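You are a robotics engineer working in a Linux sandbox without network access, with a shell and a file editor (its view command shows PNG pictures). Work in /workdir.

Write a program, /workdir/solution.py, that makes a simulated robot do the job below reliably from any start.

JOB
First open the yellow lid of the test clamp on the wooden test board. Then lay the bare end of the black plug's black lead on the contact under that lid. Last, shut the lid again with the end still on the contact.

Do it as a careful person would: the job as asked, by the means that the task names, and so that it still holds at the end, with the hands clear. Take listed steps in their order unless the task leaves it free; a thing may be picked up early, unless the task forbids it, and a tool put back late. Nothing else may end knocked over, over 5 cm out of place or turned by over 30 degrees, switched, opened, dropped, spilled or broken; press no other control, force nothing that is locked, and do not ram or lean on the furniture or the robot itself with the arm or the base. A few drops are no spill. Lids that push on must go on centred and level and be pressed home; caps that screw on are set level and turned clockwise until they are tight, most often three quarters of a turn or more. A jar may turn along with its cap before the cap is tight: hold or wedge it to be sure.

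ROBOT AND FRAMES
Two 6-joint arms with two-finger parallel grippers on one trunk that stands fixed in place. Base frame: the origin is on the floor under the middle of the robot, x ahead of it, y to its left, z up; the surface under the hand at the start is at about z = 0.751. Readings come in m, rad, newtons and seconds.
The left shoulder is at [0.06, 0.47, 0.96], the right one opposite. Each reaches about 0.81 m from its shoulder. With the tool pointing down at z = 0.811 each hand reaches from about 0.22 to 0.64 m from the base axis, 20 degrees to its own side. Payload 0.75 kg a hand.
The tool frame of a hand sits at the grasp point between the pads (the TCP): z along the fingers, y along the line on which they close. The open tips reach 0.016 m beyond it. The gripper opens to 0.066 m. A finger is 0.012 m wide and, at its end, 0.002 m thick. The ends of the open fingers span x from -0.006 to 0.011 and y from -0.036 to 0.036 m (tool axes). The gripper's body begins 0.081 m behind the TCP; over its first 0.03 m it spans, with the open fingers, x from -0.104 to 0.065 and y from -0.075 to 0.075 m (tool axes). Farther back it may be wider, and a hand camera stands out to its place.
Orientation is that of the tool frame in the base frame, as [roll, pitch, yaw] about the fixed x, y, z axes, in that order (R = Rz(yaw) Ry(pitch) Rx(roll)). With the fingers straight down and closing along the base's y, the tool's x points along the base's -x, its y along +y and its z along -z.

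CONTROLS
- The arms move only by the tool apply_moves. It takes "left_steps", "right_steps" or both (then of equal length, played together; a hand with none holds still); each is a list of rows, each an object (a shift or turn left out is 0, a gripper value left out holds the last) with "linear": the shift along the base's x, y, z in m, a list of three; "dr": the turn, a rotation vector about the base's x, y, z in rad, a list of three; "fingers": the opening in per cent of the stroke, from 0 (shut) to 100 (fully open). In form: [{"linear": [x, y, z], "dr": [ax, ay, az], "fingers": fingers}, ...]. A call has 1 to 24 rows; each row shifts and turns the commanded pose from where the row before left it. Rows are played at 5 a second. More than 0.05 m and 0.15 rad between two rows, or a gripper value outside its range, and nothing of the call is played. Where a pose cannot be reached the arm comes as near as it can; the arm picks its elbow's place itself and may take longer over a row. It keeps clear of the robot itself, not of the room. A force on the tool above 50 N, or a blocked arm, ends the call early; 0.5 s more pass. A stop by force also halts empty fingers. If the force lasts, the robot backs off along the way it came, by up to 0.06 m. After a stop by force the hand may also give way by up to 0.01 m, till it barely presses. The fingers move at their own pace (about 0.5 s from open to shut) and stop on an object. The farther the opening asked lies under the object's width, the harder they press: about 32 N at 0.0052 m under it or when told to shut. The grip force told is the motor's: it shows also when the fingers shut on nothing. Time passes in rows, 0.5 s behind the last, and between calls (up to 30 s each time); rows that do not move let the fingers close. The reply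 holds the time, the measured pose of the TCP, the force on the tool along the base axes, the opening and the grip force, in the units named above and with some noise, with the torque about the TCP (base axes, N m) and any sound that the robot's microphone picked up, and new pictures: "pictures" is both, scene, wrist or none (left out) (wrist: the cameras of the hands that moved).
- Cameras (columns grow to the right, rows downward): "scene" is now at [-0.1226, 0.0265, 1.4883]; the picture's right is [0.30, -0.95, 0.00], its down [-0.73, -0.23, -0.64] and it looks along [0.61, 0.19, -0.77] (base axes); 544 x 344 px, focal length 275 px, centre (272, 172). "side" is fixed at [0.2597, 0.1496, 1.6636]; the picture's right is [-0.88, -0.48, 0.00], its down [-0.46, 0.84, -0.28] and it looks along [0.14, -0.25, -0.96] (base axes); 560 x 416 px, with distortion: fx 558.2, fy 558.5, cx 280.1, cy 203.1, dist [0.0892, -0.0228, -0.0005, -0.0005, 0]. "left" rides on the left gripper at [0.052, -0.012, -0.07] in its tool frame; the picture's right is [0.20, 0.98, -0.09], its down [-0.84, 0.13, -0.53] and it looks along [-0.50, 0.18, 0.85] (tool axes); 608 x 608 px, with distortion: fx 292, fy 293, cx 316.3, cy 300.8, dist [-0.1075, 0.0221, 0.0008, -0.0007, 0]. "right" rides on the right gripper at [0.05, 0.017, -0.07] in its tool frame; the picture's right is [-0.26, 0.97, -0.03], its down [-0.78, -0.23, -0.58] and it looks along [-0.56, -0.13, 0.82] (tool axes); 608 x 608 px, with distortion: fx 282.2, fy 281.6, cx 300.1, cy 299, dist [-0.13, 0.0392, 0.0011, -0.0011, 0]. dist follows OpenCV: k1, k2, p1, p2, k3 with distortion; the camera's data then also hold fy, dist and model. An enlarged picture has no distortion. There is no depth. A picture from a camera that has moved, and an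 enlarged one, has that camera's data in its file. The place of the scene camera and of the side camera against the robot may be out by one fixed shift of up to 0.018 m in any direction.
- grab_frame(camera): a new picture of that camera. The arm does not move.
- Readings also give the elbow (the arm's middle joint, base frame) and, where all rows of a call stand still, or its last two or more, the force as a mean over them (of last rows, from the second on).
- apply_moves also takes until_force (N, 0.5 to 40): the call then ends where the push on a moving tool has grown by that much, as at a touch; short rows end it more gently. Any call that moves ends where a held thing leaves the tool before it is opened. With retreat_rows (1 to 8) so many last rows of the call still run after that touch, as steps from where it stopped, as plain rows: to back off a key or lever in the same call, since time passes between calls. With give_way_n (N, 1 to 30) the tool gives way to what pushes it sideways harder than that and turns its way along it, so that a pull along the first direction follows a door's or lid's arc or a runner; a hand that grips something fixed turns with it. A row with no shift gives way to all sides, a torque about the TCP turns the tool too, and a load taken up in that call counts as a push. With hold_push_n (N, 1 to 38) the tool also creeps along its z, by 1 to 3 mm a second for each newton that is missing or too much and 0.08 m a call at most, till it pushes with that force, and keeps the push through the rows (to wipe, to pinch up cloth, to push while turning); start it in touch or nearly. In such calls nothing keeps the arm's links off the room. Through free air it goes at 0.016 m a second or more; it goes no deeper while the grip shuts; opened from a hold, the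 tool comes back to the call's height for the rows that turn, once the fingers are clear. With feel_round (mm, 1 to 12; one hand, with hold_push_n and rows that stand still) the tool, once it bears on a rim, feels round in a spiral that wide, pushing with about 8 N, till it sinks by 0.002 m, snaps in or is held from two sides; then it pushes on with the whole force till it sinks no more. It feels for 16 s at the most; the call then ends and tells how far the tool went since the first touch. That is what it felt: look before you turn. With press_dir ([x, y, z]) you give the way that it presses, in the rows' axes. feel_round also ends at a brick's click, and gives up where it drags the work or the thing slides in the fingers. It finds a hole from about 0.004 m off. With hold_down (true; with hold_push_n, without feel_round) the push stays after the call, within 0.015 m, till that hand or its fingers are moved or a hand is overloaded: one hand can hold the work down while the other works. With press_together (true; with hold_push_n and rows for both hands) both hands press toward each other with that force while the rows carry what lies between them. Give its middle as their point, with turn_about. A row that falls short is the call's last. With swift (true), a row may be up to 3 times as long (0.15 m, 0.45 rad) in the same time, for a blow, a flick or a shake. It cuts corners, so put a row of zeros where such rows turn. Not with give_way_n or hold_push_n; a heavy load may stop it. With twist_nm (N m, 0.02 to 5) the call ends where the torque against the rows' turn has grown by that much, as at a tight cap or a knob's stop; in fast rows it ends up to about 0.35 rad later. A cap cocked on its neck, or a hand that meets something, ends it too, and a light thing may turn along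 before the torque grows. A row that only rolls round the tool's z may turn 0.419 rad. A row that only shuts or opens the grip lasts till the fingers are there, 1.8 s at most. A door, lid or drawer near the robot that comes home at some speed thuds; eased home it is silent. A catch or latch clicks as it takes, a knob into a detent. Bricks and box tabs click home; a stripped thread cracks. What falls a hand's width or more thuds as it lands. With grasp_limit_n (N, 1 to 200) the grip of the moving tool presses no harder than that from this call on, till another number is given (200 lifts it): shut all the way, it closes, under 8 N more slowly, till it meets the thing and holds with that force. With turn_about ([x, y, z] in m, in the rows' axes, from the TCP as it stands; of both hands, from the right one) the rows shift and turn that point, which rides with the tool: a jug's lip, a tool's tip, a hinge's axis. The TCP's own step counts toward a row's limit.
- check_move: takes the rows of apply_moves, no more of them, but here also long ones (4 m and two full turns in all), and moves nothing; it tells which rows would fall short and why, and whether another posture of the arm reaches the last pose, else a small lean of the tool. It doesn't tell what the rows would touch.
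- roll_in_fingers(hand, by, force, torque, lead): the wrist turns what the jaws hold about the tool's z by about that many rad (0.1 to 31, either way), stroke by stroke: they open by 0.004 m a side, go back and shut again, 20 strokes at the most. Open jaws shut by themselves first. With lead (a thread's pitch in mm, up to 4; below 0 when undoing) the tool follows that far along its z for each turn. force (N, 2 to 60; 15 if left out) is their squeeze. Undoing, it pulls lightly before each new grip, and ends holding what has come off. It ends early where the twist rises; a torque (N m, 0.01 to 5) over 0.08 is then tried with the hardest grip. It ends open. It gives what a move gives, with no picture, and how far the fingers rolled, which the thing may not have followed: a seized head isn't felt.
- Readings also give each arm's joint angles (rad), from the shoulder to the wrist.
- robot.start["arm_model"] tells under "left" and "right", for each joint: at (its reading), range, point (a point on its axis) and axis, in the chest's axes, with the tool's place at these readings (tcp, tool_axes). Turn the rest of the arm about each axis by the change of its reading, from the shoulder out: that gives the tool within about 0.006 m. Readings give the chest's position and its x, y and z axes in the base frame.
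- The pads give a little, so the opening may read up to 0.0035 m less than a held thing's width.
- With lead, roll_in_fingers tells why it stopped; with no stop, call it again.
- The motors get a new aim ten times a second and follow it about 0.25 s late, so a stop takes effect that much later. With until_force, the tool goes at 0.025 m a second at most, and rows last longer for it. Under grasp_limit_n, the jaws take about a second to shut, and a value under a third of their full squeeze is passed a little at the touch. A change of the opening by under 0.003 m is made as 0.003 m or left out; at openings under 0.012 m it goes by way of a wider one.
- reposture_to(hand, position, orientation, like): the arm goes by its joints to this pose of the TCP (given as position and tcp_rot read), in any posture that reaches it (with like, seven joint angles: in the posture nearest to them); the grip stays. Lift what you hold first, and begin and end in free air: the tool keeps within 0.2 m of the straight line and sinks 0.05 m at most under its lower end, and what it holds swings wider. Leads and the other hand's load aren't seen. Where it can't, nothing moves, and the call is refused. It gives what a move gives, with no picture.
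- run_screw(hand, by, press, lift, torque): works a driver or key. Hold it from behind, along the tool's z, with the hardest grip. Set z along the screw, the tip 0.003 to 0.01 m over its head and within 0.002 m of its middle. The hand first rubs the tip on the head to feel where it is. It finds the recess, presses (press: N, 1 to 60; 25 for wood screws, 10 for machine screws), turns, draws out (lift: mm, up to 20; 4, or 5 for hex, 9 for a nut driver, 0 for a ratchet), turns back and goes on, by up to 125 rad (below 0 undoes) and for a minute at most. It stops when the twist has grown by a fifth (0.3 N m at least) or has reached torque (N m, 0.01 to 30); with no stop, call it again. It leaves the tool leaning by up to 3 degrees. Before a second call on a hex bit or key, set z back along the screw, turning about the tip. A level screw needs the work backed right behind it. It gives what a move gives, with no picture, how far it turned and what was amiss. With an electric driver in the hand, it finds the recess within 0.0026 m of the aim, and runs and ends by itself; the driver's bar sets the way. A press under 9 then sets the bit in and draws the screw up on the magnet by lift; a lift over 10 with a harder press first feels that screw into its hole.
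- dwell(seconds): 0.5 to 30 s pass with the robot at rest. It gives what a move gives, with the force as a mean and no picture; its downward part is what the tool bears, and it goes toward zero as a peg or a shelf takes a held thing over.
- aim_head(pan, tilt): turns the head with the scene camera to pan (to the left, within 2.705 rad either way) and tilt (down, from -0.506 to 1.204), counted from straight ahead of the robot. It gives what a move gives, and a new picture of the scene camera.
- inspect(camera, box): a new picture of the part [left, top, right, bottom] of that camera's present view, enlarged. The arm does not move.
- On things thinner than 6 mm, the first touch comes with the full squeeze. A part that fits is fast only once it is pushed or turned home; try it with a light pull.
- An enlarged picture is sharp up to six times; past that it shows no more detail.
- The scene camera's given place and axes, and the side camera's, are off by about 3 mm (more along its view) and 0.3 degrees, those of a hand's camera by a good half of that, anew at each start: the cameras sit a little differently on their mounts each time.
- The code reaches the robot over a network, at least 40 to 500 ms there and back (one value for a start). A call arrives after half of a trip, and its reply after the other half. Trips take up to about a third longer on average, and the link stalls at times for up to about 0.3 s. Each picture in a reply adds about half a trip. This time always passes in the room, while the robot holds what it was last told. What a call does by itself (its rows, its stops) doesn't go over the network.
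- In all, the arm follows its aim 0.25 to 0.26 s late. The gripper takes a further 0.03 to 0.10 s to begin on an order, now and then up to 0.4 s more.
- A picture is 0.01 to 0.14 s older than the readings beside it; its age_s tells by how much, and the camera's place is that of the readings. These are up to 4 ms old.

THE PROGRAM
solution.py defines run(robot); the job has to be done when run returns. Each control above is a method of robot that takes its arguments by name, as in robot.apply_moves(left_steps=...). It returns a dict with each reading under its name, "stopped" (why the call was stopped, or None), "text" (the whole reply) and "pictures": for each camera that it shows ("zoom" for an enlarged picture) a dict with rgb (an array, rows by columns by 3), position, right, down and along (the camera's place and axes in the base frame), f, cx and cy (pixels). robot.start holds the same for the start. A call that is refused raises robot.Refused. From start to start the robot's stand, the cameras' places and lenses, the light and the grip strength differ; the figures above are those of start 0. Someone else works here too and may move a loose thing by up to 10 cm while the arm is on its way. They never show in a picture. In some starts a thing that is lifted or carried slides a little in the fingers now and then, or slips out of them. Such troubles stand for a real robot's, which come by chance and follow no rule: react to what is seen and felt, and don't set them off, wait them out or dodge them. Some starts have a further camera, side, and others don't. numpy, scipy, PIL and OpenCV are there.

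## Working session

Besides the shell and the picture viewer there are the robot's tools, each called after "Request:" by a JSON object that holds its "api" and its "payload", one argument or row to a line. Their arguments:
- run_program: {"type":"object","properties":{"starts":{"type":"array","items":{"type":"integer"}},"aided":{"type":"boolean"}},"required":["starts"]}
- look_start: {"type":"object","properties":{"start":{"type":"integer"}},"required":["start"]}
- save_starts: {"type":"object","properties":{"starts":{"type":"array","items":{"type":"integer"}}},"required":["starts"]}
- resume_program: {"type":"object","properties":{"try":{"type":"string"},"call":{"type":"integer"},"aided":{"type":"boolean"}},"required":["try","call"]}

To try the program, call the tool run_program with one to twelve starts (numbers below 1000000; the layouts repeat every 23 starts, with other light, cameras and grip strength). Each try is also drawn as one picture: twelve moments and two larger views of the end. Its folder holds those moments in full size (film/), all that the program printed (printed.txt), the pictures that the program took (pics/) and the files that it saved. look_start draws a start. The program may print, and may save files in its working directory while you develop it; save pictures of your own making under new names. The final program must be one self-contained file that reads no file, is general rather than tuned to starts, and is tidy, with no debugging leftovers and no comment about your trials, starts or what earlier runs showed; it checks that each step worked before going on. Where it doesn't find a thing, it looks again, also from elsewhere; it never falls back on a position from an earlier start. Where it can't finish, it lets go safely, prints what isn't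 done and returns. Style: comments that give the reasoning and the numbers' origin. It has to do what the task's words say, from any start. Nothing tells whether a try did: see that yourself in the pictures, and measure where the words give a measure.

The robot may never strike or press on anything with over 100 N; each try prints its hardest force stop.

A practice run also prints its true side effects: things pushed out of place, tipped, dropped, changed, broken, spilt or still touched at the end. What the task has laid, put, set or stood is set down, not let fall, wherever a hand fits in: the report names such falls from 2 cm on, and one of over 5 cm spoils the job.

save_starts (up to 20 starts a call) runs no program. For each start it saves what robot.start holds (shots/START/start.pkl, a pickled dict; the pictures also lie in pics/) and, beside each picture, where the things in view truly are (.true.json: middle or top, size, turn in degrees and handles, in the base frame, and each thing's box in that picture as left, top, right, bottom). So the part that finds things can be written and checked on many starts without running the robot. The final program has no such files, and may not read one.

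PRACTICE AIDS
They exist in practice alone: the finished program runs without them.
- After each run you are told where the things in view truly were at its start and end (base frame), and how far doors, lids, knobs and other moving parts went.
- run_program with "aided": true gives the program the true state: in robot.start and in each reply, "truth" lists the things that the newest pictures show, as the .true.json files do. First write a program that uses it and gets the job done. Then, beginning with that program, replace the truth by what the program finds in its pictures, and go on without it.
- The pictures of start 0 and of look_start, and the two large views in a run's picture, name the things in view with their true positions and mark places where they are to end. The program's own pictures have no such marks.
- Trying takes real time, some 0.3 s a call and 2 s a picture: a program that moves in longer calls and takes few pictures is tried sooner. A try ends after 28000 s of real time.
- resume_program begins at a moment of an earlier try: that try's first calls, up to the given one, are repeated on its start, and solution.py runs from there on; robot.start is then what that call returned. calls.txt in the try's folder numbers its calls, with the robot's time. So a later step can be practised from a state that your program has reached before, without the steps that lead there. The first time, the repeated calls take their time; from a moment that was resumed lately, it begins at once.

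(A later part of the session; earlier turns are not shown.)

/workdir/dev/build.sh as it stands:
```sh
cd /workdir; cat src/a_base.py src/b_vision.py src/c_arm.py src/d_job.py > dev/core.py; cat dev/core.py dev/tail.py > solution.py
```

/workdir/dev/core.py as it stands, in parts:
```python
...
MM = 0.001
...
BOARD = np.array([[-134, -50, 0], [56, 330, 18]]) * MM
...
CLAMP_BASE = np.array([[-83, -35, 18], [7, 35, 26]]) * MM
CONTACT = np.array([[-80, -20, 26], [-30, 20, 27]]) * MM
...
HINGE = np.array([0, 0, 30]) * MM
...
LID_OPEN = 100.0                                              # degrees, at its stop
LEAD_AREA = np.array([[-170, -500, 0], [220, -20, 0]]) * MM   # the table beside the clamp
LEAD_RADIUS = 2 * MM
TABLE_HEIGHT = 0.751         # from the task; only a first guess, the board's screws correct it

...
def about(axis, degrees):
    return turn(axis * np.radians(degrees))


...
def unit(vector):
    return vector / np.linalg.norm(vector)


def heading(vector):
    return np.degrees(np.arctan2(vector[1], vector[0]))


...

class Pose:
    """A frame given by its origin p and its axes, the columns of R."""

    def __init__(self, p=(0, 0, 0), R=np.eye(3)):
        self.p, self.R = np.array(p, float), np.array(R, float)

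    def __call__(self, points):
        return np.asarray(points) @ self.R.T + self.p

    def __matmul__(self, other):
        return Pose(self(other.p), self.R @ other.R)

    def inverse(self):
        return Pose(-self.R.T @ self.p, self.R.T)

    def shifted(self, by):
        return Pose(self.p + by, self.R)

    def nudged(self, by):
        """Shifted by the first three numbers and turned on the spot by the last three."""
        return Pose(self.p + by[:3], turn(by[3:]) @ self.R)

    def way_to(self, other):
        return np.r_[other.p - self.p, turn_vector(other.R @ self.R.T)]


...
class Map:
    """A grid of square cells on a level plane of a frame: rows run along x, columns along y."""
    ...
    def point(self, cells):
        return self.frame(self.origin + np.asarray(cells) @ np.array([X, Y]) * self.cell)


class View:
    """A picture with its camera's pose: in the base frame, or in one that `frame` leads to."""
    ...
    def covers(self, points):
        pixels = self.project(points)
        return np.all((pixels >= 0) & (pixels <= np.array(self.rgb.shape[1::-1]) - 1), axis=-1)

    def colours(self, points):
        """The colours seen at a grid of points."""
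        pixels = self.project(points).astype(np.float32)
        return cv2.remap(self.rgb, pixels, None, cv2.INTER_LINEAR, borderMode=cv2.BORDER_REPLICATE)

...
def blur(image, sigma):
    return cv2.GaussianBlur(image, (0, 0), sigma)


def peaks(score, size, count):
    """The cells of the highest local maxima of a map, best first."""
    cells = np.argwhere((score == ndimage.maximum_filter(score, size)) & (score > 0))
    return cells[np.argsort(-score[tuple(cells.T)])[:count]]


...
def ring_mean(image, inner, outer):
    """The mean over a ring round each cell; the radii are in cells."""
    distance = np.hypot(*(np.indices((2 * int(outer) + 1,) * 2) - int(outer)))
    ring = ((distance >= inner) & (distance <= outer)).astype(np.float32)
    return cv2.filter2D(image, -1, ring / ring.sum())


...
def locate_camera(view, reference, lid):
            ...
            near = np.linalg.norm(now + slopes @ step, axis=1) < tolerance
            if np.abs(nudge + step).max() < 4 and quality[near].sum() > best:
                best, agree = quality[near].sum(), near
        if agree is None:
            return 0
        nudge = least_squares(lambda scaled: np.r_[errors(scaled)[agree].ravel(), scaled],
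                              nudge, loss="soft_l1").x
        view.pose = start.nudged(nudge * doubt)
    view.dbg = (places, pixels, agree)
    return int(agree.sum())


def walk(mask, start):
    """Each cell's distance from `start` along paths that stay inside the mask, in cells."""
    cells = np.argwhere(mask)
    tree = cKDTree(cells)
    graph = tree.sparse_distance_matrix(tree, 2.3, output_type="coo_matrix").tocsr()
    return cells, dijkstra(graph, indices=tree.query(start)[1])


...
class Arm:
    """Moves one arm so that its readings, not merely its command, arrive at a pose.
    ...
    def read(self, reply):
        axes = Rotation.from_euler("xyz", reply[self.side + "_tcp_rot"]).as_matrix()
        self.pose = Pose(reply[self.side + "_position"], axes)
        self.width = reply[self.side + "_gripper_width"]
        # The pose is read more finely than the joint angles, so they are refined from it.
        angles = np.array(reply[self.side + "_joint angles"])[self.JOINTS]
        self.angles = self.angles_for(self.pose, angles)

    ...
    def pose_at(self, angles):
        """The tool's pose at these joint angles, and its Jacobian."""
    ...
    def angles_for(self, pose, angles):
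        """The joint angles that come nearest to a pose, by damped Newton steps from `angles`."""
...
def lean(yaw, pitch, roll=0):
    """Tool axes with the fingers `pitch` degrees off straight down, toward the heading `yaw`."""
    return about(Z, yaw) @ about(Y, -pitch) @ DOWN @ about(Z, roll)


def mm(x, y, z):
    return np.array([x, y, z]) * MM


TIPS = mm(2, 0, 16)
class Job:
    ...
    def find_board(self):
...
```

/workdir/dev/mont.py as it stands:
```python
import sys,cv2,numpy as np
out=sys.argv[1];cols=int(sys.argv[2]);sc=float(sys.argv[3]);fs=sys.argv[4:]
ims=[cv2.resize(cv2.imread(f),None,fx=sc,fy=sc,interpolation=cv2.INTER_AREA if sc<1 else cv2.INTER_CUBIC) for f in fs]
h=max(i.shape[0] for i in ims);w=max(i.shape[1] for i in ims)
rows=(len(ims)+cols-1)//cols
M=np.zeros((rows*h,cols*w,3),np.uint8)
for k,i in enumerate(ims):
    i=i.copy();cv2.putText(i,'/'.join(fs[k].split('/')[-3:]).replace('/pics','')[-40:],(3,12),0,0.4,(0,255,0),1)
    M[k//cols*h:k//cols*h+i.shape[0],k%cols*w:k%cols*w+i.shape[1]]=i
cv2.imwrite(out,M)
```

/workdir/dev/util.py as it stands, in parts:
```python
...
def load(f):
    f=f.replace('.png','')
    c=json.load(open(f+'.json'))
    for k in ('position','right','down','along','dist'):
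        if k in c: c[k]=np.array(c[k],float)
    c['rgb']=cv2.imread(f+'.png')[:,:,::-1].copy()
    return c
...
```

View /tmp/m.png

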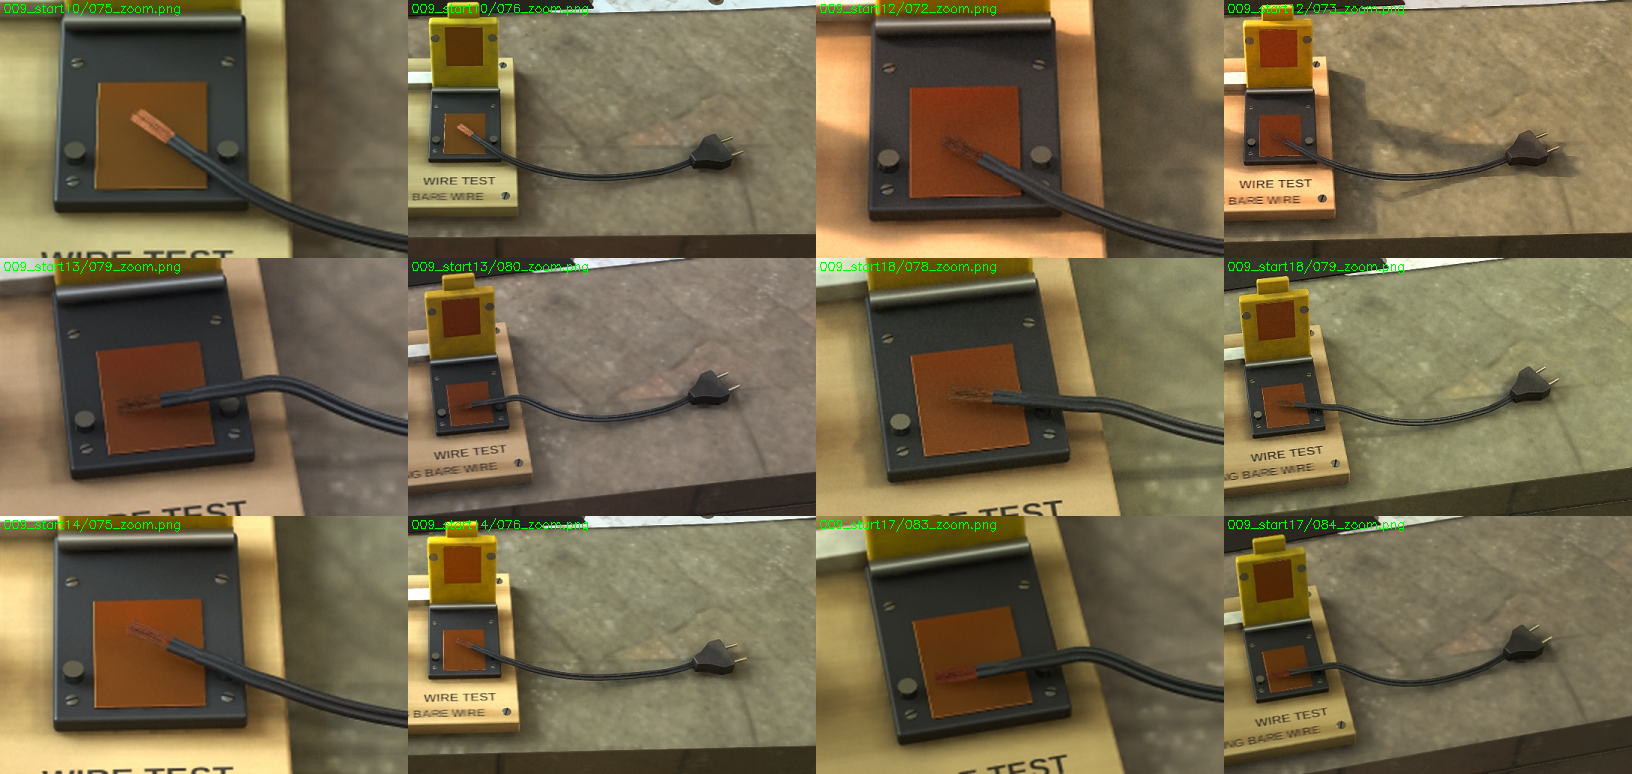

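```bash
cd /workdir && cp -r src src_old && python - <<'E'
s=open('src/b_vision.py').read()
s=s.replace("    view.dbg = (places, pixels, agree)\n","")
s=s[:s.index("def walk(mask, start):")]
s+='''def lead_colours(view, plane):
    """Three maps, of which only differences count: they are logarithms, so the light drops out.

    The first is high on insulation, which is dark, and bluer than the brownish table even where
    it glints. Copper is bright (second) where it mirrors the light and red (third) elsewhere.
    """
    red, green, blue = cv2.split(np.log(blur(view.colours(plane.points), 0.7) + 10))
    return cv2.merge([blue - 2 * red, red, 2 * (red - green)])


def follow_line(black, start):
    """The smooth path of the lead's length from the cell `start` that best keeps to a thin dark
    line, by a beam search on a map of 1 mm cells; returns its cells and their mean contrast."""
    def sample(places):
        return ndimage.map_coordinates(black, [places.real, places.imag], order=1, mode="nearest")

    step = 5
    bends = np.radians([-15, -5, 0, 5, 15])       # 15 degrees a step is a kink of 20 mm radius
    ways = np.exp(1j * np.radians(np.arange(0, 360, 5)))
    paths = (start @ [1, 1j] + PLUG_RADIUS / MM * ways)[:, None]
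    worth = np.zeros(len(ways))
    for _ in range(round(LEAD_LENGTH / MM / step)):
        parent, bend = np.divmod(np.arange(len(ways) * len(bends)), len(bends))
        ways = ways[parent] * np.exp(1j * bends[bend])
        here = paths[parent, -1] + step * ways
        contrast = sample(here) - np.maximum(sample(here + 7j * ways), sample(here - 7j * ways))
        # Bending has a price, so the path runs straight on where it is black on black.
        worth = worth[parent] + np.clip(contrast, 0, 0.8) - 4 * bends[bend] ** 2
        order = np.argsort(-worth)
        # Of the paths that have met in place and direction, only the best goes on.
        states = np.c_[here.real, here.imag, np.angle(ways, deg=True)][order].round()
        keep = order[np.sort(np.unique(states, axis=0, return_index=True)[1])[:1000]]
        paths, ways, worth = np.c_[paths[parent], here][keep], ways[keep], worth[keep]
    return np.c_[paths[0].real, paths[0].imag], worth[0] / paths.shape[1]


def trace_lead(view):
    """The black lead from its plug to about its bare end, as if flat on the table, or None."""
    plane = Map(*LEAD_AREA[:, :2].T, LEAD_RADIUS, MM)
    black = blur(lead_colours(view, plane)[..., 0], 1.0)
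    # The plug is a dark spot with an even surround, unlike the corners of larger dark things.
    surround = ring_mean(black, 30, 38)
    uneven = np.sqrt(np.maximum(ring_mean(black ** 2, 30, 38) - surround ** 2, 0))
    spots = ring_mean(black, 0, 14) - surround - uneven
    spots *= view.covers(plane.points) & ~view.behind(plane.points, BOARD)
    best, lead = 0.25, None
    for plug in peaks(spots, 41, 3):
        cells, contrast = follow_line(black, plug)
        view.dbg = getattr(view, 'dbg', []) + [(round(float(spots[tuple(plug)]), 2), round(contrast, 2))]
        if contrast > best:
            best, lead = contrast, plane.point(cells)
    return lead


def bar(maps, start, stop, cell):
    """The mean over a 5 mm wide bar, from `start` to `stop` along the rows from each cell, and
    how far it stands out from the strips on both of its sides."""
    def strip(left, right):
        offsets = np.arange(-40, 41) * cell
        along, across = (start <= offsets) & (offsets <= stop), (left <= offsets) & (offsets <= right)
        return cv2.sepFilter2D(maps, -1, across / across.sum(), along / along.sum())

    middle = strip(-2.5 * MM, 2.5 * MM)
    sides = np.maximum(strip(-9 * MM, -5 * MM), strip(5 * MM, 9 * MM))
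    return middle, np.maximum(middle - sides, 0)


def find_bare_end(view, near, toward):
    """Where the insulation meets the bare copper, as a frame whose x points to the tip.
    Looks round the point `near` for an end that heads roughly `toward`; None if none shows."""
    plane = Map((-0.055, 0.055), (-0.055, 0.055), 0, 0.5 * MM, Pose(near))
    maps = lead_colours(view, plane)
    middle = (np.array(plane.shape) - 1) / 2
    within = np.linalg.norm(plane.points - near, axis=-1) < 30 * MM
    best, end = 0.0, None
    for angle in toward + np.arange(-44, 45, 2):
        upright = cv2.warpAffine(maps, cv2.getRotationMatrix2D(middle, -angle, 1), plane.shape)
        behind, insulation = bar(upright, -20 * MM, -0.5 * MM, plane.cell)
        ahead, copper = bar(upright, 0.5 * MM, BARE_LENGTH, plane.cell)
        # The black must stop here. Either half may stand out: only the insulation does so on
        # the contact, and only the copper on the clamp's black base.
        stops = np.maximum(behind - ahead, 0)[..., 0]
        score = np.sqrt(stops * (insulation[..., 0] + copper[..., 1:].max(-1))) * within
        if score.max() > best:
            offset = (np.unravel_index(np.argmax(score), score.shape) - middle) * plane.cell
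            best, end = score.max(), Pose(near, about(Z, angle)) @ Pose([*offset, 0])
    view.dbg = best
    return end


def resting_place(view, point):
    """Where a piece of lead seen in line with `point` lies: on the first surface on that line."""
    line = point - view.pose.p
    for box in (CONTACT, CLAMP_BASE, BOARD, LEAD_AREA):
        place = point + line * (box[1, 2] + LEAD_RADIUS - point[2]) / line[2]
        if inset(place, box) > 0:
            break
    return place


'''
open('src/b_vision.py','w').write(s)
s=open('src/a_base.py').read()
s=s.replace("""LEAD_AREA = np.array([[-170, -500, 0], [220, -20, 0]]) * MM   # the table beside the clamp
LEAD_RADIUS = 2 * MM
""","""POST = np.array([-65, -27, 32]) * MM                          # 7 mm across; the lid shuts on it
LEAD_AREA = np.array([[-190, -500, 0], [220, 70, 0]]) * MM    # the clamp and the table beside it
PLUG_RADIUS = 25 * MM        # from the plug's middle to where the lead leaves it
LEAD_LENGTH = 225 * MM       # of the insulation
BARE_LENGTH = 17 * MM
LEAD_RADIUS = 2 * MM
""")
s=s.replace('''class Pose:''','''def inset(point, box):
    """How far a point lies inside a box's outline as seen from above; below 0 outside."""
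    return np.minimum(point - box[0], box[1] - point)[:2].min()


class Pose:''',1)
open('src/a_base.py','w').write(s)
E
sh dev/build.sh
cat > dev/t4.py <<'E'
import sys,glob,pickle,time;sys.path.insert(0,'dev')
from core import *
class Replay:
    def __init__(s,L): s.L=L;s.start=L[0][2];s.i=[i for i,l in enumerate(L) if l[0]=='aim_head'][0]
    def __getattr__(s,n):
        def f(**k):
            assert s.L[s.i][0]==n; s.i+=1; return s.L[s.i-1][2]
        return f
for d in sys.argv[1:]:
    L=pickle.load(open(d+'/log.pkl','rb'));j=Job(Replay(L));j.find_board()
    T={t['name']:t for t in L[0][2]['truth']}
    for t in L[j.robot.i-1][2]['truth']:T[t['name']]=t
    B=Pose(np.array(T['test clamp lid']['pivot'])-HINGE,about(Z,T['test clamp contact']['yaw']+90)).inverse()
    for i,(n,k,r) in enumerate(L):
        if n!='inspect' or i<7: continue
        T={t['name']:t for t in r['truth']}
        if 'black lead end' not in T: continue
        e=T['black lead end'];h=e['yaw']+heading(B.R[:,0]);J=B(e['centre'])-about(Z,h)[:,0]*.003
        v=View(r['pictures']['zoom'],j.board.inverse())
        held=[x[2]['right_gripper_width'] for x in L[:i] if 'right_gripper_width' in x[2]][-1]<.008
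        if held or not v.covers(J): continue
        o='%s #%d true %s %d:'%(d[5:],i,(J/MM).round(),h)
        if 'black plug' in T and v.covers(B(T['black plug']['centre'])):
            t=time.time();l=trace_lead(v);o+=' trace %s %s %.1fs'%(np.array(v.dbg).tolist(),None if l is None else (((resting_place(v,l[-1])-J)@about(Z,h)/MM).round(),round(heading(l[-1]-l[-4])-h)),time.time()-t)
        t=time.time();f=find_bare_end(v,resting_place(v,J+[.01,.005,0]),h+11)
        o+=' end %.2f %s %d %.1fs'%(v.dbg,((resting_place(v,f.p)-J)@about(Z,h)/MM).round(1),heading(f.R[:,0])-h,time.time()-t)
        find_bare_end(v,resting_place(v,J-about(Z,h+15)[:,0]*.05),h+11);o+=' false %.2f'%v.dbg
        print(o)
E
python dev/t4.py runs/007_start8 runs/008_start1{0,2} runs/009_start1{3,4,7,8} | sed 's/array//g'
```

```text
007_start8 #29 true [  66. -134.    2.] 20: end 1.25 [-0.4  0.9 -0. ] -2 2.1s false 0.73
007_start8 #31 true [  66. -134.    2.] 20: trace [[0.59, 0.66], [0.28, 0.26], [0.22, 0.12]] (([-3.,  1., -0.]), 0) 1.0s end 1.23 [-0.5  0.4 -0. ] -2 1.9s false 0.69
007_start8 #32 true [  66. -134.    2.] 20: end 1.29 [ 0.1  0.9 -0. ] -2 2.1s false 0.75
007_start8 #69 true [-42.  -9.  35.] 57: end 1.07 [ 2.5 -2.4 -6. ] 2 2.0s false 0.82
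007_start8 #70 true [-42.  -9.  35.] 57: end 0.96 [ 2.6 -3.6 -6. ] -7 2.0s false 0.76
007_start8 #85 true [-41.  -8.  29.] 58: end 0.54 [-19.5  -1.   -1. ] 0 2.2s false 1.57
007_start8 #86 true [-41.  -8.  29.] 58: end 0.59 [-19.5  -1.   -1. ] 0 2.1s false 1.67
008_start10 #34 true [  66. -135.    2.] 20: end 1.02 [ 0.2 -0.3 -0. ] 3 2.0s false 0.78
008_start10 #35 true [  66. -135.    2.] 20: trace [[0.82, 0.66], [0.27, 0.24], [0.21, 0.27]] (([-2., -0., -0.]), 0) 0.7s end 1.01 [ 0.2 -0.3 -0. ] 3 2.1s false 0.77
008_start10 #36 true [  66. -135.    2.] 20: end 1.14 [ 0.1 -0.4 -0. ] 1 2.1s false 0.82
008_start10 #62 true [-43. -15.  33.] 49: end 0.90 [ 4.1 -0.3 -4. ] 25 2.1s false 1.14
008_start10 #63 true [-43. -15.  33.] 49: trace [[0.85, 0.66], [0.13, 0.38], [0.13, 0.49]] (([-5., -2., -4.]), -4) 0.9s end 0.96 [-0.1 -4.4 -4. ] 5 2.0s false 1.09
008_start12 #30 true [  66. -135.    2.] 20: end 1.39 [-0.4  0.7 -0. ] 3 2.1s false 0.87
008_start12 #31 true [  66. -135.    2.] 20: trace [[0.59, 0.75], [0.25, 0.62], [0.24, 0.21]] (([-2., -0., -0.]), 2) 0.9s end 1.37 [-0.4  0.2 -0. ] 3 2.0s false 0.86
008_start12 #32 true [  66. -135.    2.] 20: end 1.38 [ 0.1  0.7 -0. ] 3 2.1s false 0.85
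008_start12 #59 true [-42.  -6.  30.] 59: end 1.40 [-12.6  -4.2  -1. ] -19 1.6s false 0.97
008_start12 #60 true [-42.  -6.  30.] 59: trace [[0.67, 0.62], [0.22, 0.43], [0.2, 0.3]] (([ 2.,  1., -1.]), 6) 0.9s end 1.32 [-13.3  -4.2  -1. ] -21 2.3s false 0.97
009_start13 #32 true [  65. -134.    2.] 20: end 1.14 [ 1.5  0.3 -0. ] -2 2.1s false 0.77
009_start13 #33 true [  65. -134.    2.] 20: trace [[0.8, 0.69], [0.34, 0.27], [0.26, 0.19]] (([ 0., -1., -0.]), -5) 0.9s end 1.15 [ 1.5  0.3 -0. ] -2 2.1s false 0.75
009_start13 #34 true [  65. -134.    2.] 20: end 1.19 [ 2.   0.3 -0. ] -2 2.1s false 0.82
009_start13 #62 true [-59.  -2.  32.] 85: end 1.29 [ 0.8 -3.6 -3. ] -3 2.1s false 1.00
009_start13 #63 true [-59.  -2.  32.] 85: trace [[0.84, 0.67], [0.18, 0.4], [0.11, 0.27]] (([ 2.,  1., -3.]), 18) 0.9s end 1.18 [-0.2 -4.1 -3. ] -7 2.2s false 0.94
009_start14 #30 true [  66. -135.    2.] 20: end 1.03 [ 0.2 -0.3 -0. ] 3 1.8s false 0.73
009_start14 #31 true [  66. -135.    2.] 20: trace [[0.64, 0.64], [0.35, 0.2], [0.24, 0.23]] (([-1., -2., -0.]), -10) 0.9s end 1.23 [ 0.1  0.1 -0. ] 1 2.1s false 0.71
009_start14 #32 true [  66. -135.    2.] 20: end 1.10 [ 0.1  0.1 -0. ] 1 2.1s false 0.76
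009_start14 #60 true [-56.  -9.  35.] 64: end 1.40 [ 3.1 -2.1 -6. ] 11 2.1s false 1.11
009_start14 #61 true [-56.  -9.  35.] 64: trace [[0.67, 0.64], [0.15, 0.39], [0.11, 0.45]] (([ 0., -3., -6.]), -14) 0.9s end 1.36 [-8.9 -8.3 -7. ] -29 2.0s false 1.05
009_start17 #31 true [  67. -134.    1.] 21: end 1.23 [-0.8  0.1  1. ] -5 2.2s false 0.79
009_start17 #32 true [  67. -134.    1.] 21: trace [[0.74, 0.67], [0.35, 0.27], [0.24, 0.11]] (([-4.,  1.,  1.]), -1) 0.9s end 1.15 [-1.2  0.3  1. ] -3 2.1s false 0.74
009_start17 #33 true [  67. -134.    1.] 21: end 1.27 [-0.7  0.3  1. ] -3 2.0s false 0.82
009_start17 #64 true [-61.  -2.  30.] 85: end 1.69 [ 1.5 -0.7 -1. ] 5 1.9s false 0.91
009_start17 #65 true [-61.  -2.  30.] 85: trace [[0.76, 0.68], [0.16, 0.4], [0.1, 0.13]] (([ 0., -2., -1.]), 5) 0.9s end 1.56 [ 1.2 -0.9 -1. ] 1 2.1s false 0.90
009_start18 #30 true [  64. -135.    2.] 20: end 1.19 [ 1.5  0.1 -0. ] -5 2.1s false 0.77
009_start18 #31 true [  64. -135.    2.] 20: trace [[0.78, 0.7], [0.32, 0.25], [0.29, 0.1]] (([ 0.,  1., -0.]), 0) 1.0s end 1.23 [ 1.   0.3 -0. ] -2 2.4s false 0.76
009_start18 #32 true [  64. -135.    2.] 20: end 1.21 [ 1.5  0.1 -0. ] -5 2.1s false 0.80
009_start18 #62 true [-58.  -8.  32.] 74: end 1.18 [-15.1   3.7  -4. ] 29 2.1s false 0.97
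009_start18 #63 true [-58.  -8.  32.] 74: trace [[0.77, 0.59], [0.17, 0.42], [0.11, 0.26]] (([ 1., -2., -3.]), -6) 0.9s end 1.28 [-14.7   4.   -4. ] 29 2.1s false 0.93
```

```bash
cd /workdir && python - <<'E'
s=open('src/b_vision.py').read()
a,b=s.index("def bar(maps"),s.index("def resting_place")
s=s[:a]+'''def find_bare_end(view, near, toward):
    """Where the insulation meets the bare copper, as a frame whose x points to the tip.
    Looks round the point `near` for an end that heads roughly `toward`; None if none shows."""
    plane = Map((-0.04, 0.04), (-0.04, 0.04), 0, 0.5 * MM, Pose(near))
    maps = lead_colours(view, plane)
    middle = (np.array(plane.shape) - 1) / 2
    within = (np.linalg.norm(plane.points - near, axis=-1) < 14 * MM) & view.covers(plane.points)
    best, end = 0.0, None
    for angle in toward + np.arange(-40, 41, 2):
        upright = cv2.warpAffine(maps, cv2.getRotationMatrix2D(middle, -angle, 1), plane.shape)
        # Six strips as large as the copper: behind and ahead, on the lead and 7 mm to each side.
        strips = cv2.blur(upright, (9, 33))
        behind, ahead = (np.array([np.roll(strips, (along, across), (0, 1))
                                   for across in (0, -14, 14)]) for along in (17, -17))
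        # Only the insulation stands out on the contact, and only the copper on the black base.
        insulation = np.maximum(behind[0] - behind[1:].max(0), 0)[..., 0]
        copper = np.maximum(ahead[0] - ahead[1:].max(0), 0)[..., 1:].max(-1)
        # The black has to stop on the lead while the ground beside it stays the same.
        change = (behind - ahead)[..., 0]
        stops = np.maximum(change[0] - np.abs(change[1:]).max(0), 0)
        score = np.sqrt(stops * (insulation + copper)) * within
        if score.max() > best:
            offset = (np.unravel_index(np.argmax(score), score.shape) - middle) * plane.cell
            best, end = score.max(), Pose(near, about(Z, angle)) @ Pose([*offset, 0])
    view.dbg = best
    return end


'''+s[b:]
open('src/b_vision.py','w').write(s)
s=open('dev/t4.py').read()
s=s.replace("J+[.01,.005,0]","J+[.004,.003,0]").replace("about(Z,h+15)[:,0]*.05","about(Z,h+8)[:,0]*.04").replace("if 'black plug' in T and","if TR and 'black plug' in T and").replace("class Replay","import os;TR=os.environ.get('TR')\nclass Replay")
open('dev/t4.py','w').write(s)
E
sh dev/build.sh; python dev/t4.py runs/007_start8 runs/008_start1{0,2} runs/009_start1{0,2,4,8} | sed 's/array//g' | grep -v '#3[1245] '
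```

```text
007_start8 #29 true [  66. -134.    2.] 20: end 1.26 [-0.3  0.7 -0. ] -2 0.1s false 0.50
007_start8 #69 true [-42.  -9.  35.] 57: end 1.04 [ 2.5 -2.3 -6. ] -1 0.1s false 0.77
007_start8 #70 true [-42.  -9.  35.] 57: end 0.94 [ 1.6 -2.6 -6. ] -3 0.1s false 0.70
007_start8 #85 true [-41.  -8.  29.] 58: end 0.15 [ 15.2 -11.7  -1. ] 19 0.1s false 1.36
007_start8 #86 true [-41.  -8.  29.] 58: end 0.35 [ 15.6 -11.6  -1. ] 19 0.1s false 1.46
008_start10 #36 true [  66. -135.    2.] 20: end 1.14 [ 0.3 -0.6 -0. ] 1 0.1s false 0.56
008_start10 #62 true [-43. -15.  33.] 49: end 0.71 [ 8.9  3.7 -4. ] 29 0.1s false 1.15
008_start10 #63 true [-43. -15.  33.] 49: end 0.71 [ 3.2 -2.8 -4. ] -3 0.1s false 1.10
008_start12 #30 true [  66. -135.    2.] 20: end 1.42 [-0.2  0.2 -0. ] 3 0.3s false 0.61
008_start12 #59 true [-42.  -6.  30.] 59: end 1.44 [ 1.1  3.2 -1. ] 13 0.1s false 0.92
008_start12 #60 true [-42.  -6.  30.] 59: end 1.29 [ 1.2  2.4 -1. ] 9 0.1s false 0.92
009_start10 #33 true [  66. -135.    2.] 20: end 1.13 [ 0.3 -0.6 -0. ] 1 0.1s false 0.56
009_start10 #59 true [-60.  -7.  32.] 51: end 1.37 [ 2.5 -1.4 -3. ] -2 0.1s false 0.88
009_start10 #60 true [-60.  -7.  32.] 51: end 1.23 [ 3.  -1.4 -3. ] -2 0.1s false 0.84
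009_start12 #29 true [  66. -135.    2.] 20: end 1.40 [-0.2  0.2 -0. ] 3 0.1s false 0.60
009_start12 #30 true [  66. -135.    2.] 20: end 1.35 [-0.2  0.2 -0. ] 3 0.1s false 0.64
009_start12 #57 true [-63.  -6.  29.] 55: end 1.33 [ 0.1  3.  -0. ] 13 0.1s false 0.83
009_start12 #58 true [-63.  -6.  29.] 55: end 1.18 [ 0.9  2.8 -0. ] 11 0.1s false 0.83
009_start14 #30 true [  66. -135.    2.] 20: end 1.05 [ 0.3 -0.6 -0. ] 1 0.1s false 0.50
009_start14 #60 true [-56.  -9.  35.] 64: end 1.48 [ 7.9 -8.5 -6. ] -25 0.1s false 1.02
009_start14 #61 true [-56.  -9.  35.] 64: end 1.21 [ 4.7 -2.  -6. ] 9 0.1s false 0.96
009_start18 #30 true [  64. -135.    2.] 20: end 1.18 [ 1.2  0.6 -0. ] -2 0.1s false 0.56
009_start18 #62 true [-58.  -8.  32.] 74: end 1.07 [ 3.9 -1.4 -3. ] 7 0.1s false 0.83
009_start18 #63 true [-58.  -8.  32.] 74: end 0.99 [ 3.9 -1.4 -3. ] 7 0.1s false 0.81
```

```bash
cd /workdir && python - <<'E'
s=open('src/b_vision.py').read()
a,b=s.index("        # Only the insulation stands out on the contact"),s.index("        if score.max() > best:\n            offset")
s=s[:a]+'''        insulation = np.maximum(behind[0] - behind[1:].max(0), 0)[..., 0]
        copper = np.maximum(ahead[0] - ahead[1:].max(0), 0)[..., 1:].max(-1)
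        score = np.sqrt(insulation * copper) * within
'''+s[b:]
s=s.replace("def resting_place",'''def end_on_contact(view):
    """Like find_bare_end for a lead on the contact, where copper hardly shows against copper:
    the place where the black bar that reaches in over the contact's rim stops."""
    plane = Map(*(CONTACT[:, :2] + [[2 * MM], [-2 * MM]]).T, CONTACT[1, 2], 0.5 * MM)
    # The first two maps add up to blue over red, which shadows on the contact leave unchanged.
    grey = lead_colours(view, plane)[..., :2].sum(-1)
    grey -= np.median(grey)
    mask = ndimage.binary_opening(grey > max(0.6 * grey.max(), 0.4), iterations=2)
    labels, count = ndimage.label(mask)
    if count == 0:
        return None
    mask = labels == np.argmax(np.bincount(labels[mask]))
    on_rim = mask & ~ndimage.binary_erosion(np.ones_like(mask))
    if not on_rim.any():
        return None
    entry = plane.points[on_rim].mean(0)
    offsets = plane.points[mask] - entry
    way = unit(offsets.mean(0))
    length = np.percentile(offsets @ way, 99)
    if length < 8 * MM:                     # a shorter bar, as long as wide, shows no direction
        return None
    return Pose(resting_place(view, entry + length * way), about(Z, heading(way)))


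def resting_place''')
open('src/b_vision.py','w').write(s)
s=open('dev/t4.py').read()
s=s.replace("        t=time.time();f=find_bare_end","""        if J[2]>.025:
            f=end_on_contact(v);print(o,'contact',f and (((f.p-J)@about(Z,h)/MM).round(1),round(heading(f.R[:,0])-h)));continue
        t=time.time();f=find_bare_end""")
open('dev/t4.py','w').write(s)
E
sh dev/build.sh; python dev/t4.py runs/007_start8 runs/008_start1{0,2} runs/009_start1{0,2,4,8} | sed 's/array//g' | grep -v '#3[1245] '
```

```text
007_start8 #29 true [  66. -134.    2.] 20: end 0.56 [-0.3  0.9 -0. ] -5 0.1s false 0.06
007_start8 #69 true [-42.  -9.  35.] 57: contact (([ 2.2, -2.9, -6. ]), -1)
007_start8 #70 true [-42.  -9.  35.] 57: contact (([ 1.8, -2.8, -6. ]), -1)
007_start8 #85 true [-41.  -8.  29.] 58: contact None
007_start8 #86 true [-41.  -8.  29.] 58: contact None
008_start10 #36 true [  66. -135.    2.] 20: end 0.56 [-0.1 -0.3 -0. ] 3 0.1s false 0.08
008_start10 #62 true [-43. -15.  33.] 49: contact None
008_start10 #63 true [-43. -15.  33.] 49: contact None
008_start12 #30 true [  66. -135.    2.] 20: end 0.68 [-0.7  0.2 -0. ] 3 0.1s false 0.04
008_start12 #59 true [-42.  -6.  30.] 59: contact (([ 0.2,  1.4, -1. ]), 4)
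008_start12 #60 true [-42.  -6.  30.] 59: contact (([ 0.2,  1.2, -1. ]), 3)
009_start10 #33 true [  66. -135.    2.] 20: end 0.55 [ 0.4 -0.3 -0. ] 3 0.1s false 0.08
009_start10 #59 true [-60.  -7.  32.] 51: contact (([ 1.7, -1.1, -3. ]), 2)
009_start10 #60 true [-60.  -7.  32.] 51: contact (([ 1. , -0.8, -3. ]), 4)
009_start12 #29 true [  66. -135.    2.] 20: end 0.69 [-0.7  0.2 -0. ] 3 0.1s false 0.06
009_start12 #30 true [  66. -135.    2.] 20: end 0.66 [-0.7  0.2 -0. ] 3 0.1s false 0.08
009_start12 #57 true [-63.  -6.  29.] 55: contact (([-0.8,  1.3, -0. ]), 4)
009_start12 #58 true [-63.  -6.  29.] 55: contact (([-0.6,  1.2, -0. ]), 5)
009_start14 #30 true [  66. -135.    2.] 20: end 0.51 [ 0.4 -0.3 -0. ] 3 0.1s false 0.15
009_start14 #60 true [-56.  -9.  35.] 64: contact (([ 2.7, -3.6, -6. ]), 2)
009_start14 #61 true [-56.  -9.  35.] 64: contact (([ 2.5, -3.5, -6. ]), 2)
009_start18 #30 true [  64. -135.    2.] 20: end 0.54 [ 1.2  0.6 -0. ] -2 0.1s false 0.08
009_start18 #62 true [-58.  -8.  32.] 74: contact (([-0.4, -2.9, -3. ]), 5)
009_start18 #63 true [-58.  -8.  32.] 74: contact (([-0.3, -2.9, -3. ]), 7)
```

```bash
cd /workdir && cat > dev/reach2.py <<'E'
import sys,glob,pickle,json;sys.path.insert(0,'dev')
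from core import *
class R: pass
out=[]
for s in range(23):
    r=R();r.start=pickle.load(open(f'shots/{s}/start.pkl','rb'))
    f=glob.glob(f'shots/{s}/**/*scene*.true.json',recursive=True)[0]
    T=json.load(open(f)); T=T if isinstance(T,list) else T.get('things',T);T={t['name']:t for t in T}
    B=Pose(np.array(T['test clamp lid']['pivot'])-HINGE,about(Z,T['test clamp contact']['yaw']+90))
    a=Arm(r,'right');q=a.angles;row=[]
    for p,ax in [((-60,-300,330),(30,10)),((60,-136,100),(20,38)),((60,-136,0),(20,38)),((160,-136,0),(20,38)),((-40,-136,0),(20,38)),((-40,-130,50),(50,10)),((-80,-105,50),(55,-10)),((-90,-110,50),(55,-20)),((-65,-7,60),(52,22)),((-65,-7,28),(52,22))]:
        g=B@Pose(mm(*p),lean(*ax))@Pose(-TIPS);q=a.angles_for(g,q);w=a.pose_at(q)[0].way_to(g)
        row.append('%4.2f%s'%(q[2],'!' if np.abs(w).max()>.002 else ' '))
    print(s,np.round(r.start['left_position'],2),np.round(r.start['right_position'],2),*row)
print(a.limits, [k for k in pickle.load(open('runs/007_start8/log.pkl','rb'))[81][2]])
E
python dev/reach2.py; python dev/mont.py /tmp/m.png 4 0.6 $(ls runs/009_start10/pics/*right.png | tail -5 | head -5) $(ls runs/009_start12/pics/*right.png | tail -3)
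```

```text
0 [0.32 0.16 1.1 ] [ 0.38 -0.16  0.98] 1.23  1.47  1.49  0.85  1.90  1.41  1.06  0.86  1.34  1.35 
1 [0.36 0.22 1.07] [ 0.34 -0.1   1.02] 1.13  1.30  1.31  0.51! 1.74  1.21  0.70  0.03! 0.03! 0.03!
2 [0.27 0.11 1.08] [ 0.32 -0.15  1.06] 1.56  1.74  1.74  1.30  2.07  1.67  1.34  1.18  1.54  1.54 
3 [0.38 0.18 1.01] [ 0.33 -0.12  0.98] 1.09  1.30  1.33  0.52! 1.76  1.22  0.75  0.25! 1.11  1.13 
4 [0.38 0.17 0.98] [ 0.37 -0.2   1.02] 1.55  1.75  1.77  1.35  2.07  1.68  1.33  1.16  1.51  1.52 
5 [0.35 0.07 1.  ] [ 0.31 -0.18  1.09] 1.19  1.44  1.45  0.77  1.88  1.38  1.04  0.83  1.33  1.34 
6 [0.28 0.08 1.05] [ 0.39 -0.16  0.98] 1.64  1.82  1.84  1.46  2.12  1.75  1.40  1.25  1.56  1.58 
7 [0.34 0.08 1.02] [ 0.36 -0.21  1.05] 1.36  1.55  1.55  0.98  1.94  1.48  1.13  0.94  1.39  1.40 
8 [0.32 0.15 1.06] [ 0.32 -0.16  1.05] 1.43  1.59  1.60  1.09  1.95  1.52  1.14  0.94  1.37  1.38 
9 [0.35 0.06 0.97] [ 0.31 -0.17  1.08] 1.47  1.72  1.73  1.25  2.09  1.67  1.37  1.22  1.58  1.59 
10 [0.28 0.08 1.08] [ 0.33 -0.14  1.06] 1.49  1.65  1.66  1.19  1.99  1.57  1.20  1.02  1.41  1.43 
11 [0.29 0.05 1.07] [ 0.35 -0.23  1.  ] 1.62  1.89  1.91  1.49  2.22  1.83  1.54  1.41  1.72  1.73 
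12 [0.35 0.08 0.97] [ 0.31 -0.17  1.06] 1.59  1.77  1.78  1.35  2.08  1.70  1.36  1.20  1.54  1.55 
13 [0.27 0.1  1.08] [ 0.36 -0.22  1.06] 1.49  1.72  1.74  1.26  2.08  1.66  1.35  1.20  1.56  1.57 
14 [0.28 0.07 1.06] [ 0.4  -0.22  1.02] 1.49  1.72  1.74  1.29  2.07  1.66  1.32  1.16  1.52  1.54 
15 [0.33 0.12 1.02] [ 0.36 -0.22  1.03] 1.73  1.96  1.97  1.61  2.24  1.89  1.58  1.45  1.73  1.74 
16 [0.38 0.18 1.01] [ 0.27 -0.1   1.06] 1.22  1.36  1.36  0.63! 1.78  1.28  0.84  0.50  1.16  1.17 
17 [0.32 0.16 1.02] [ 0.31 -0.16  1.04] 1.33  1.56  1.57  1.01  1.96  1.50  1.17  0.98  1.41  1.43 
18 [0.34 0.1  0.98] [ 0.38 -0.18  1.02] 1.36  1.62  1.64  1.12  2.02  1.56  1.24  1.08  1.47  1.49 
19 [0.34 0.11 1.01] [ 0.43 -0.3   1.02] 1.51  1.75  1.78  1.33  2.11  1.69  1.37  1.22  1.57  1.58 
20 [0.28 0.08 1.07] [ 0.36 -0.26  1.04] 1.70  1.94  1.96  1.59  2.24  1.88  1.57  1.43  1.72  1.73 
21 [0.27 0.11 1.09] [ 0.32 -0.16  1.06] 1.14  1.37  1.39  0.67  1.81  1.29  0.88  0.59  1.19  1.21 
22 [0.32 0.14 1.03] [ 0.31 -0.17  1.07] 1.31  1.48  1.49  0.88  1.88  1.41  1.04  0.82  1.31  1.32 
[[-3.05433  3.05433]
 [-1.81514  1.22173]
 [ 0.03491  3.10669]
 [-3.05433  3.05433]
 [-1.8326   2.19911]
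 [-3.05433  3.05433]] ['stopped', 'text', 'time', 'left_position', 'left_tcp_rot', 'left_force', 'left_mean force', 'left_wrist_torque', 'left_gripper_width', 'left_gripper_force', 'left_joint angles', 'left_elbow', 'right_position', 'right_tcp_rot', 'right_force', 'right_mean force', 'right_wrist_torque', 'right_gripper_width', 'right_gripper_force', 'right_joint angles', 'right_elbow', "right joints allow a turn about the tool's z of", 'chest position', 'chest axes', 'head pan, tilt', 'heard', 'truth', 'pictures']
```

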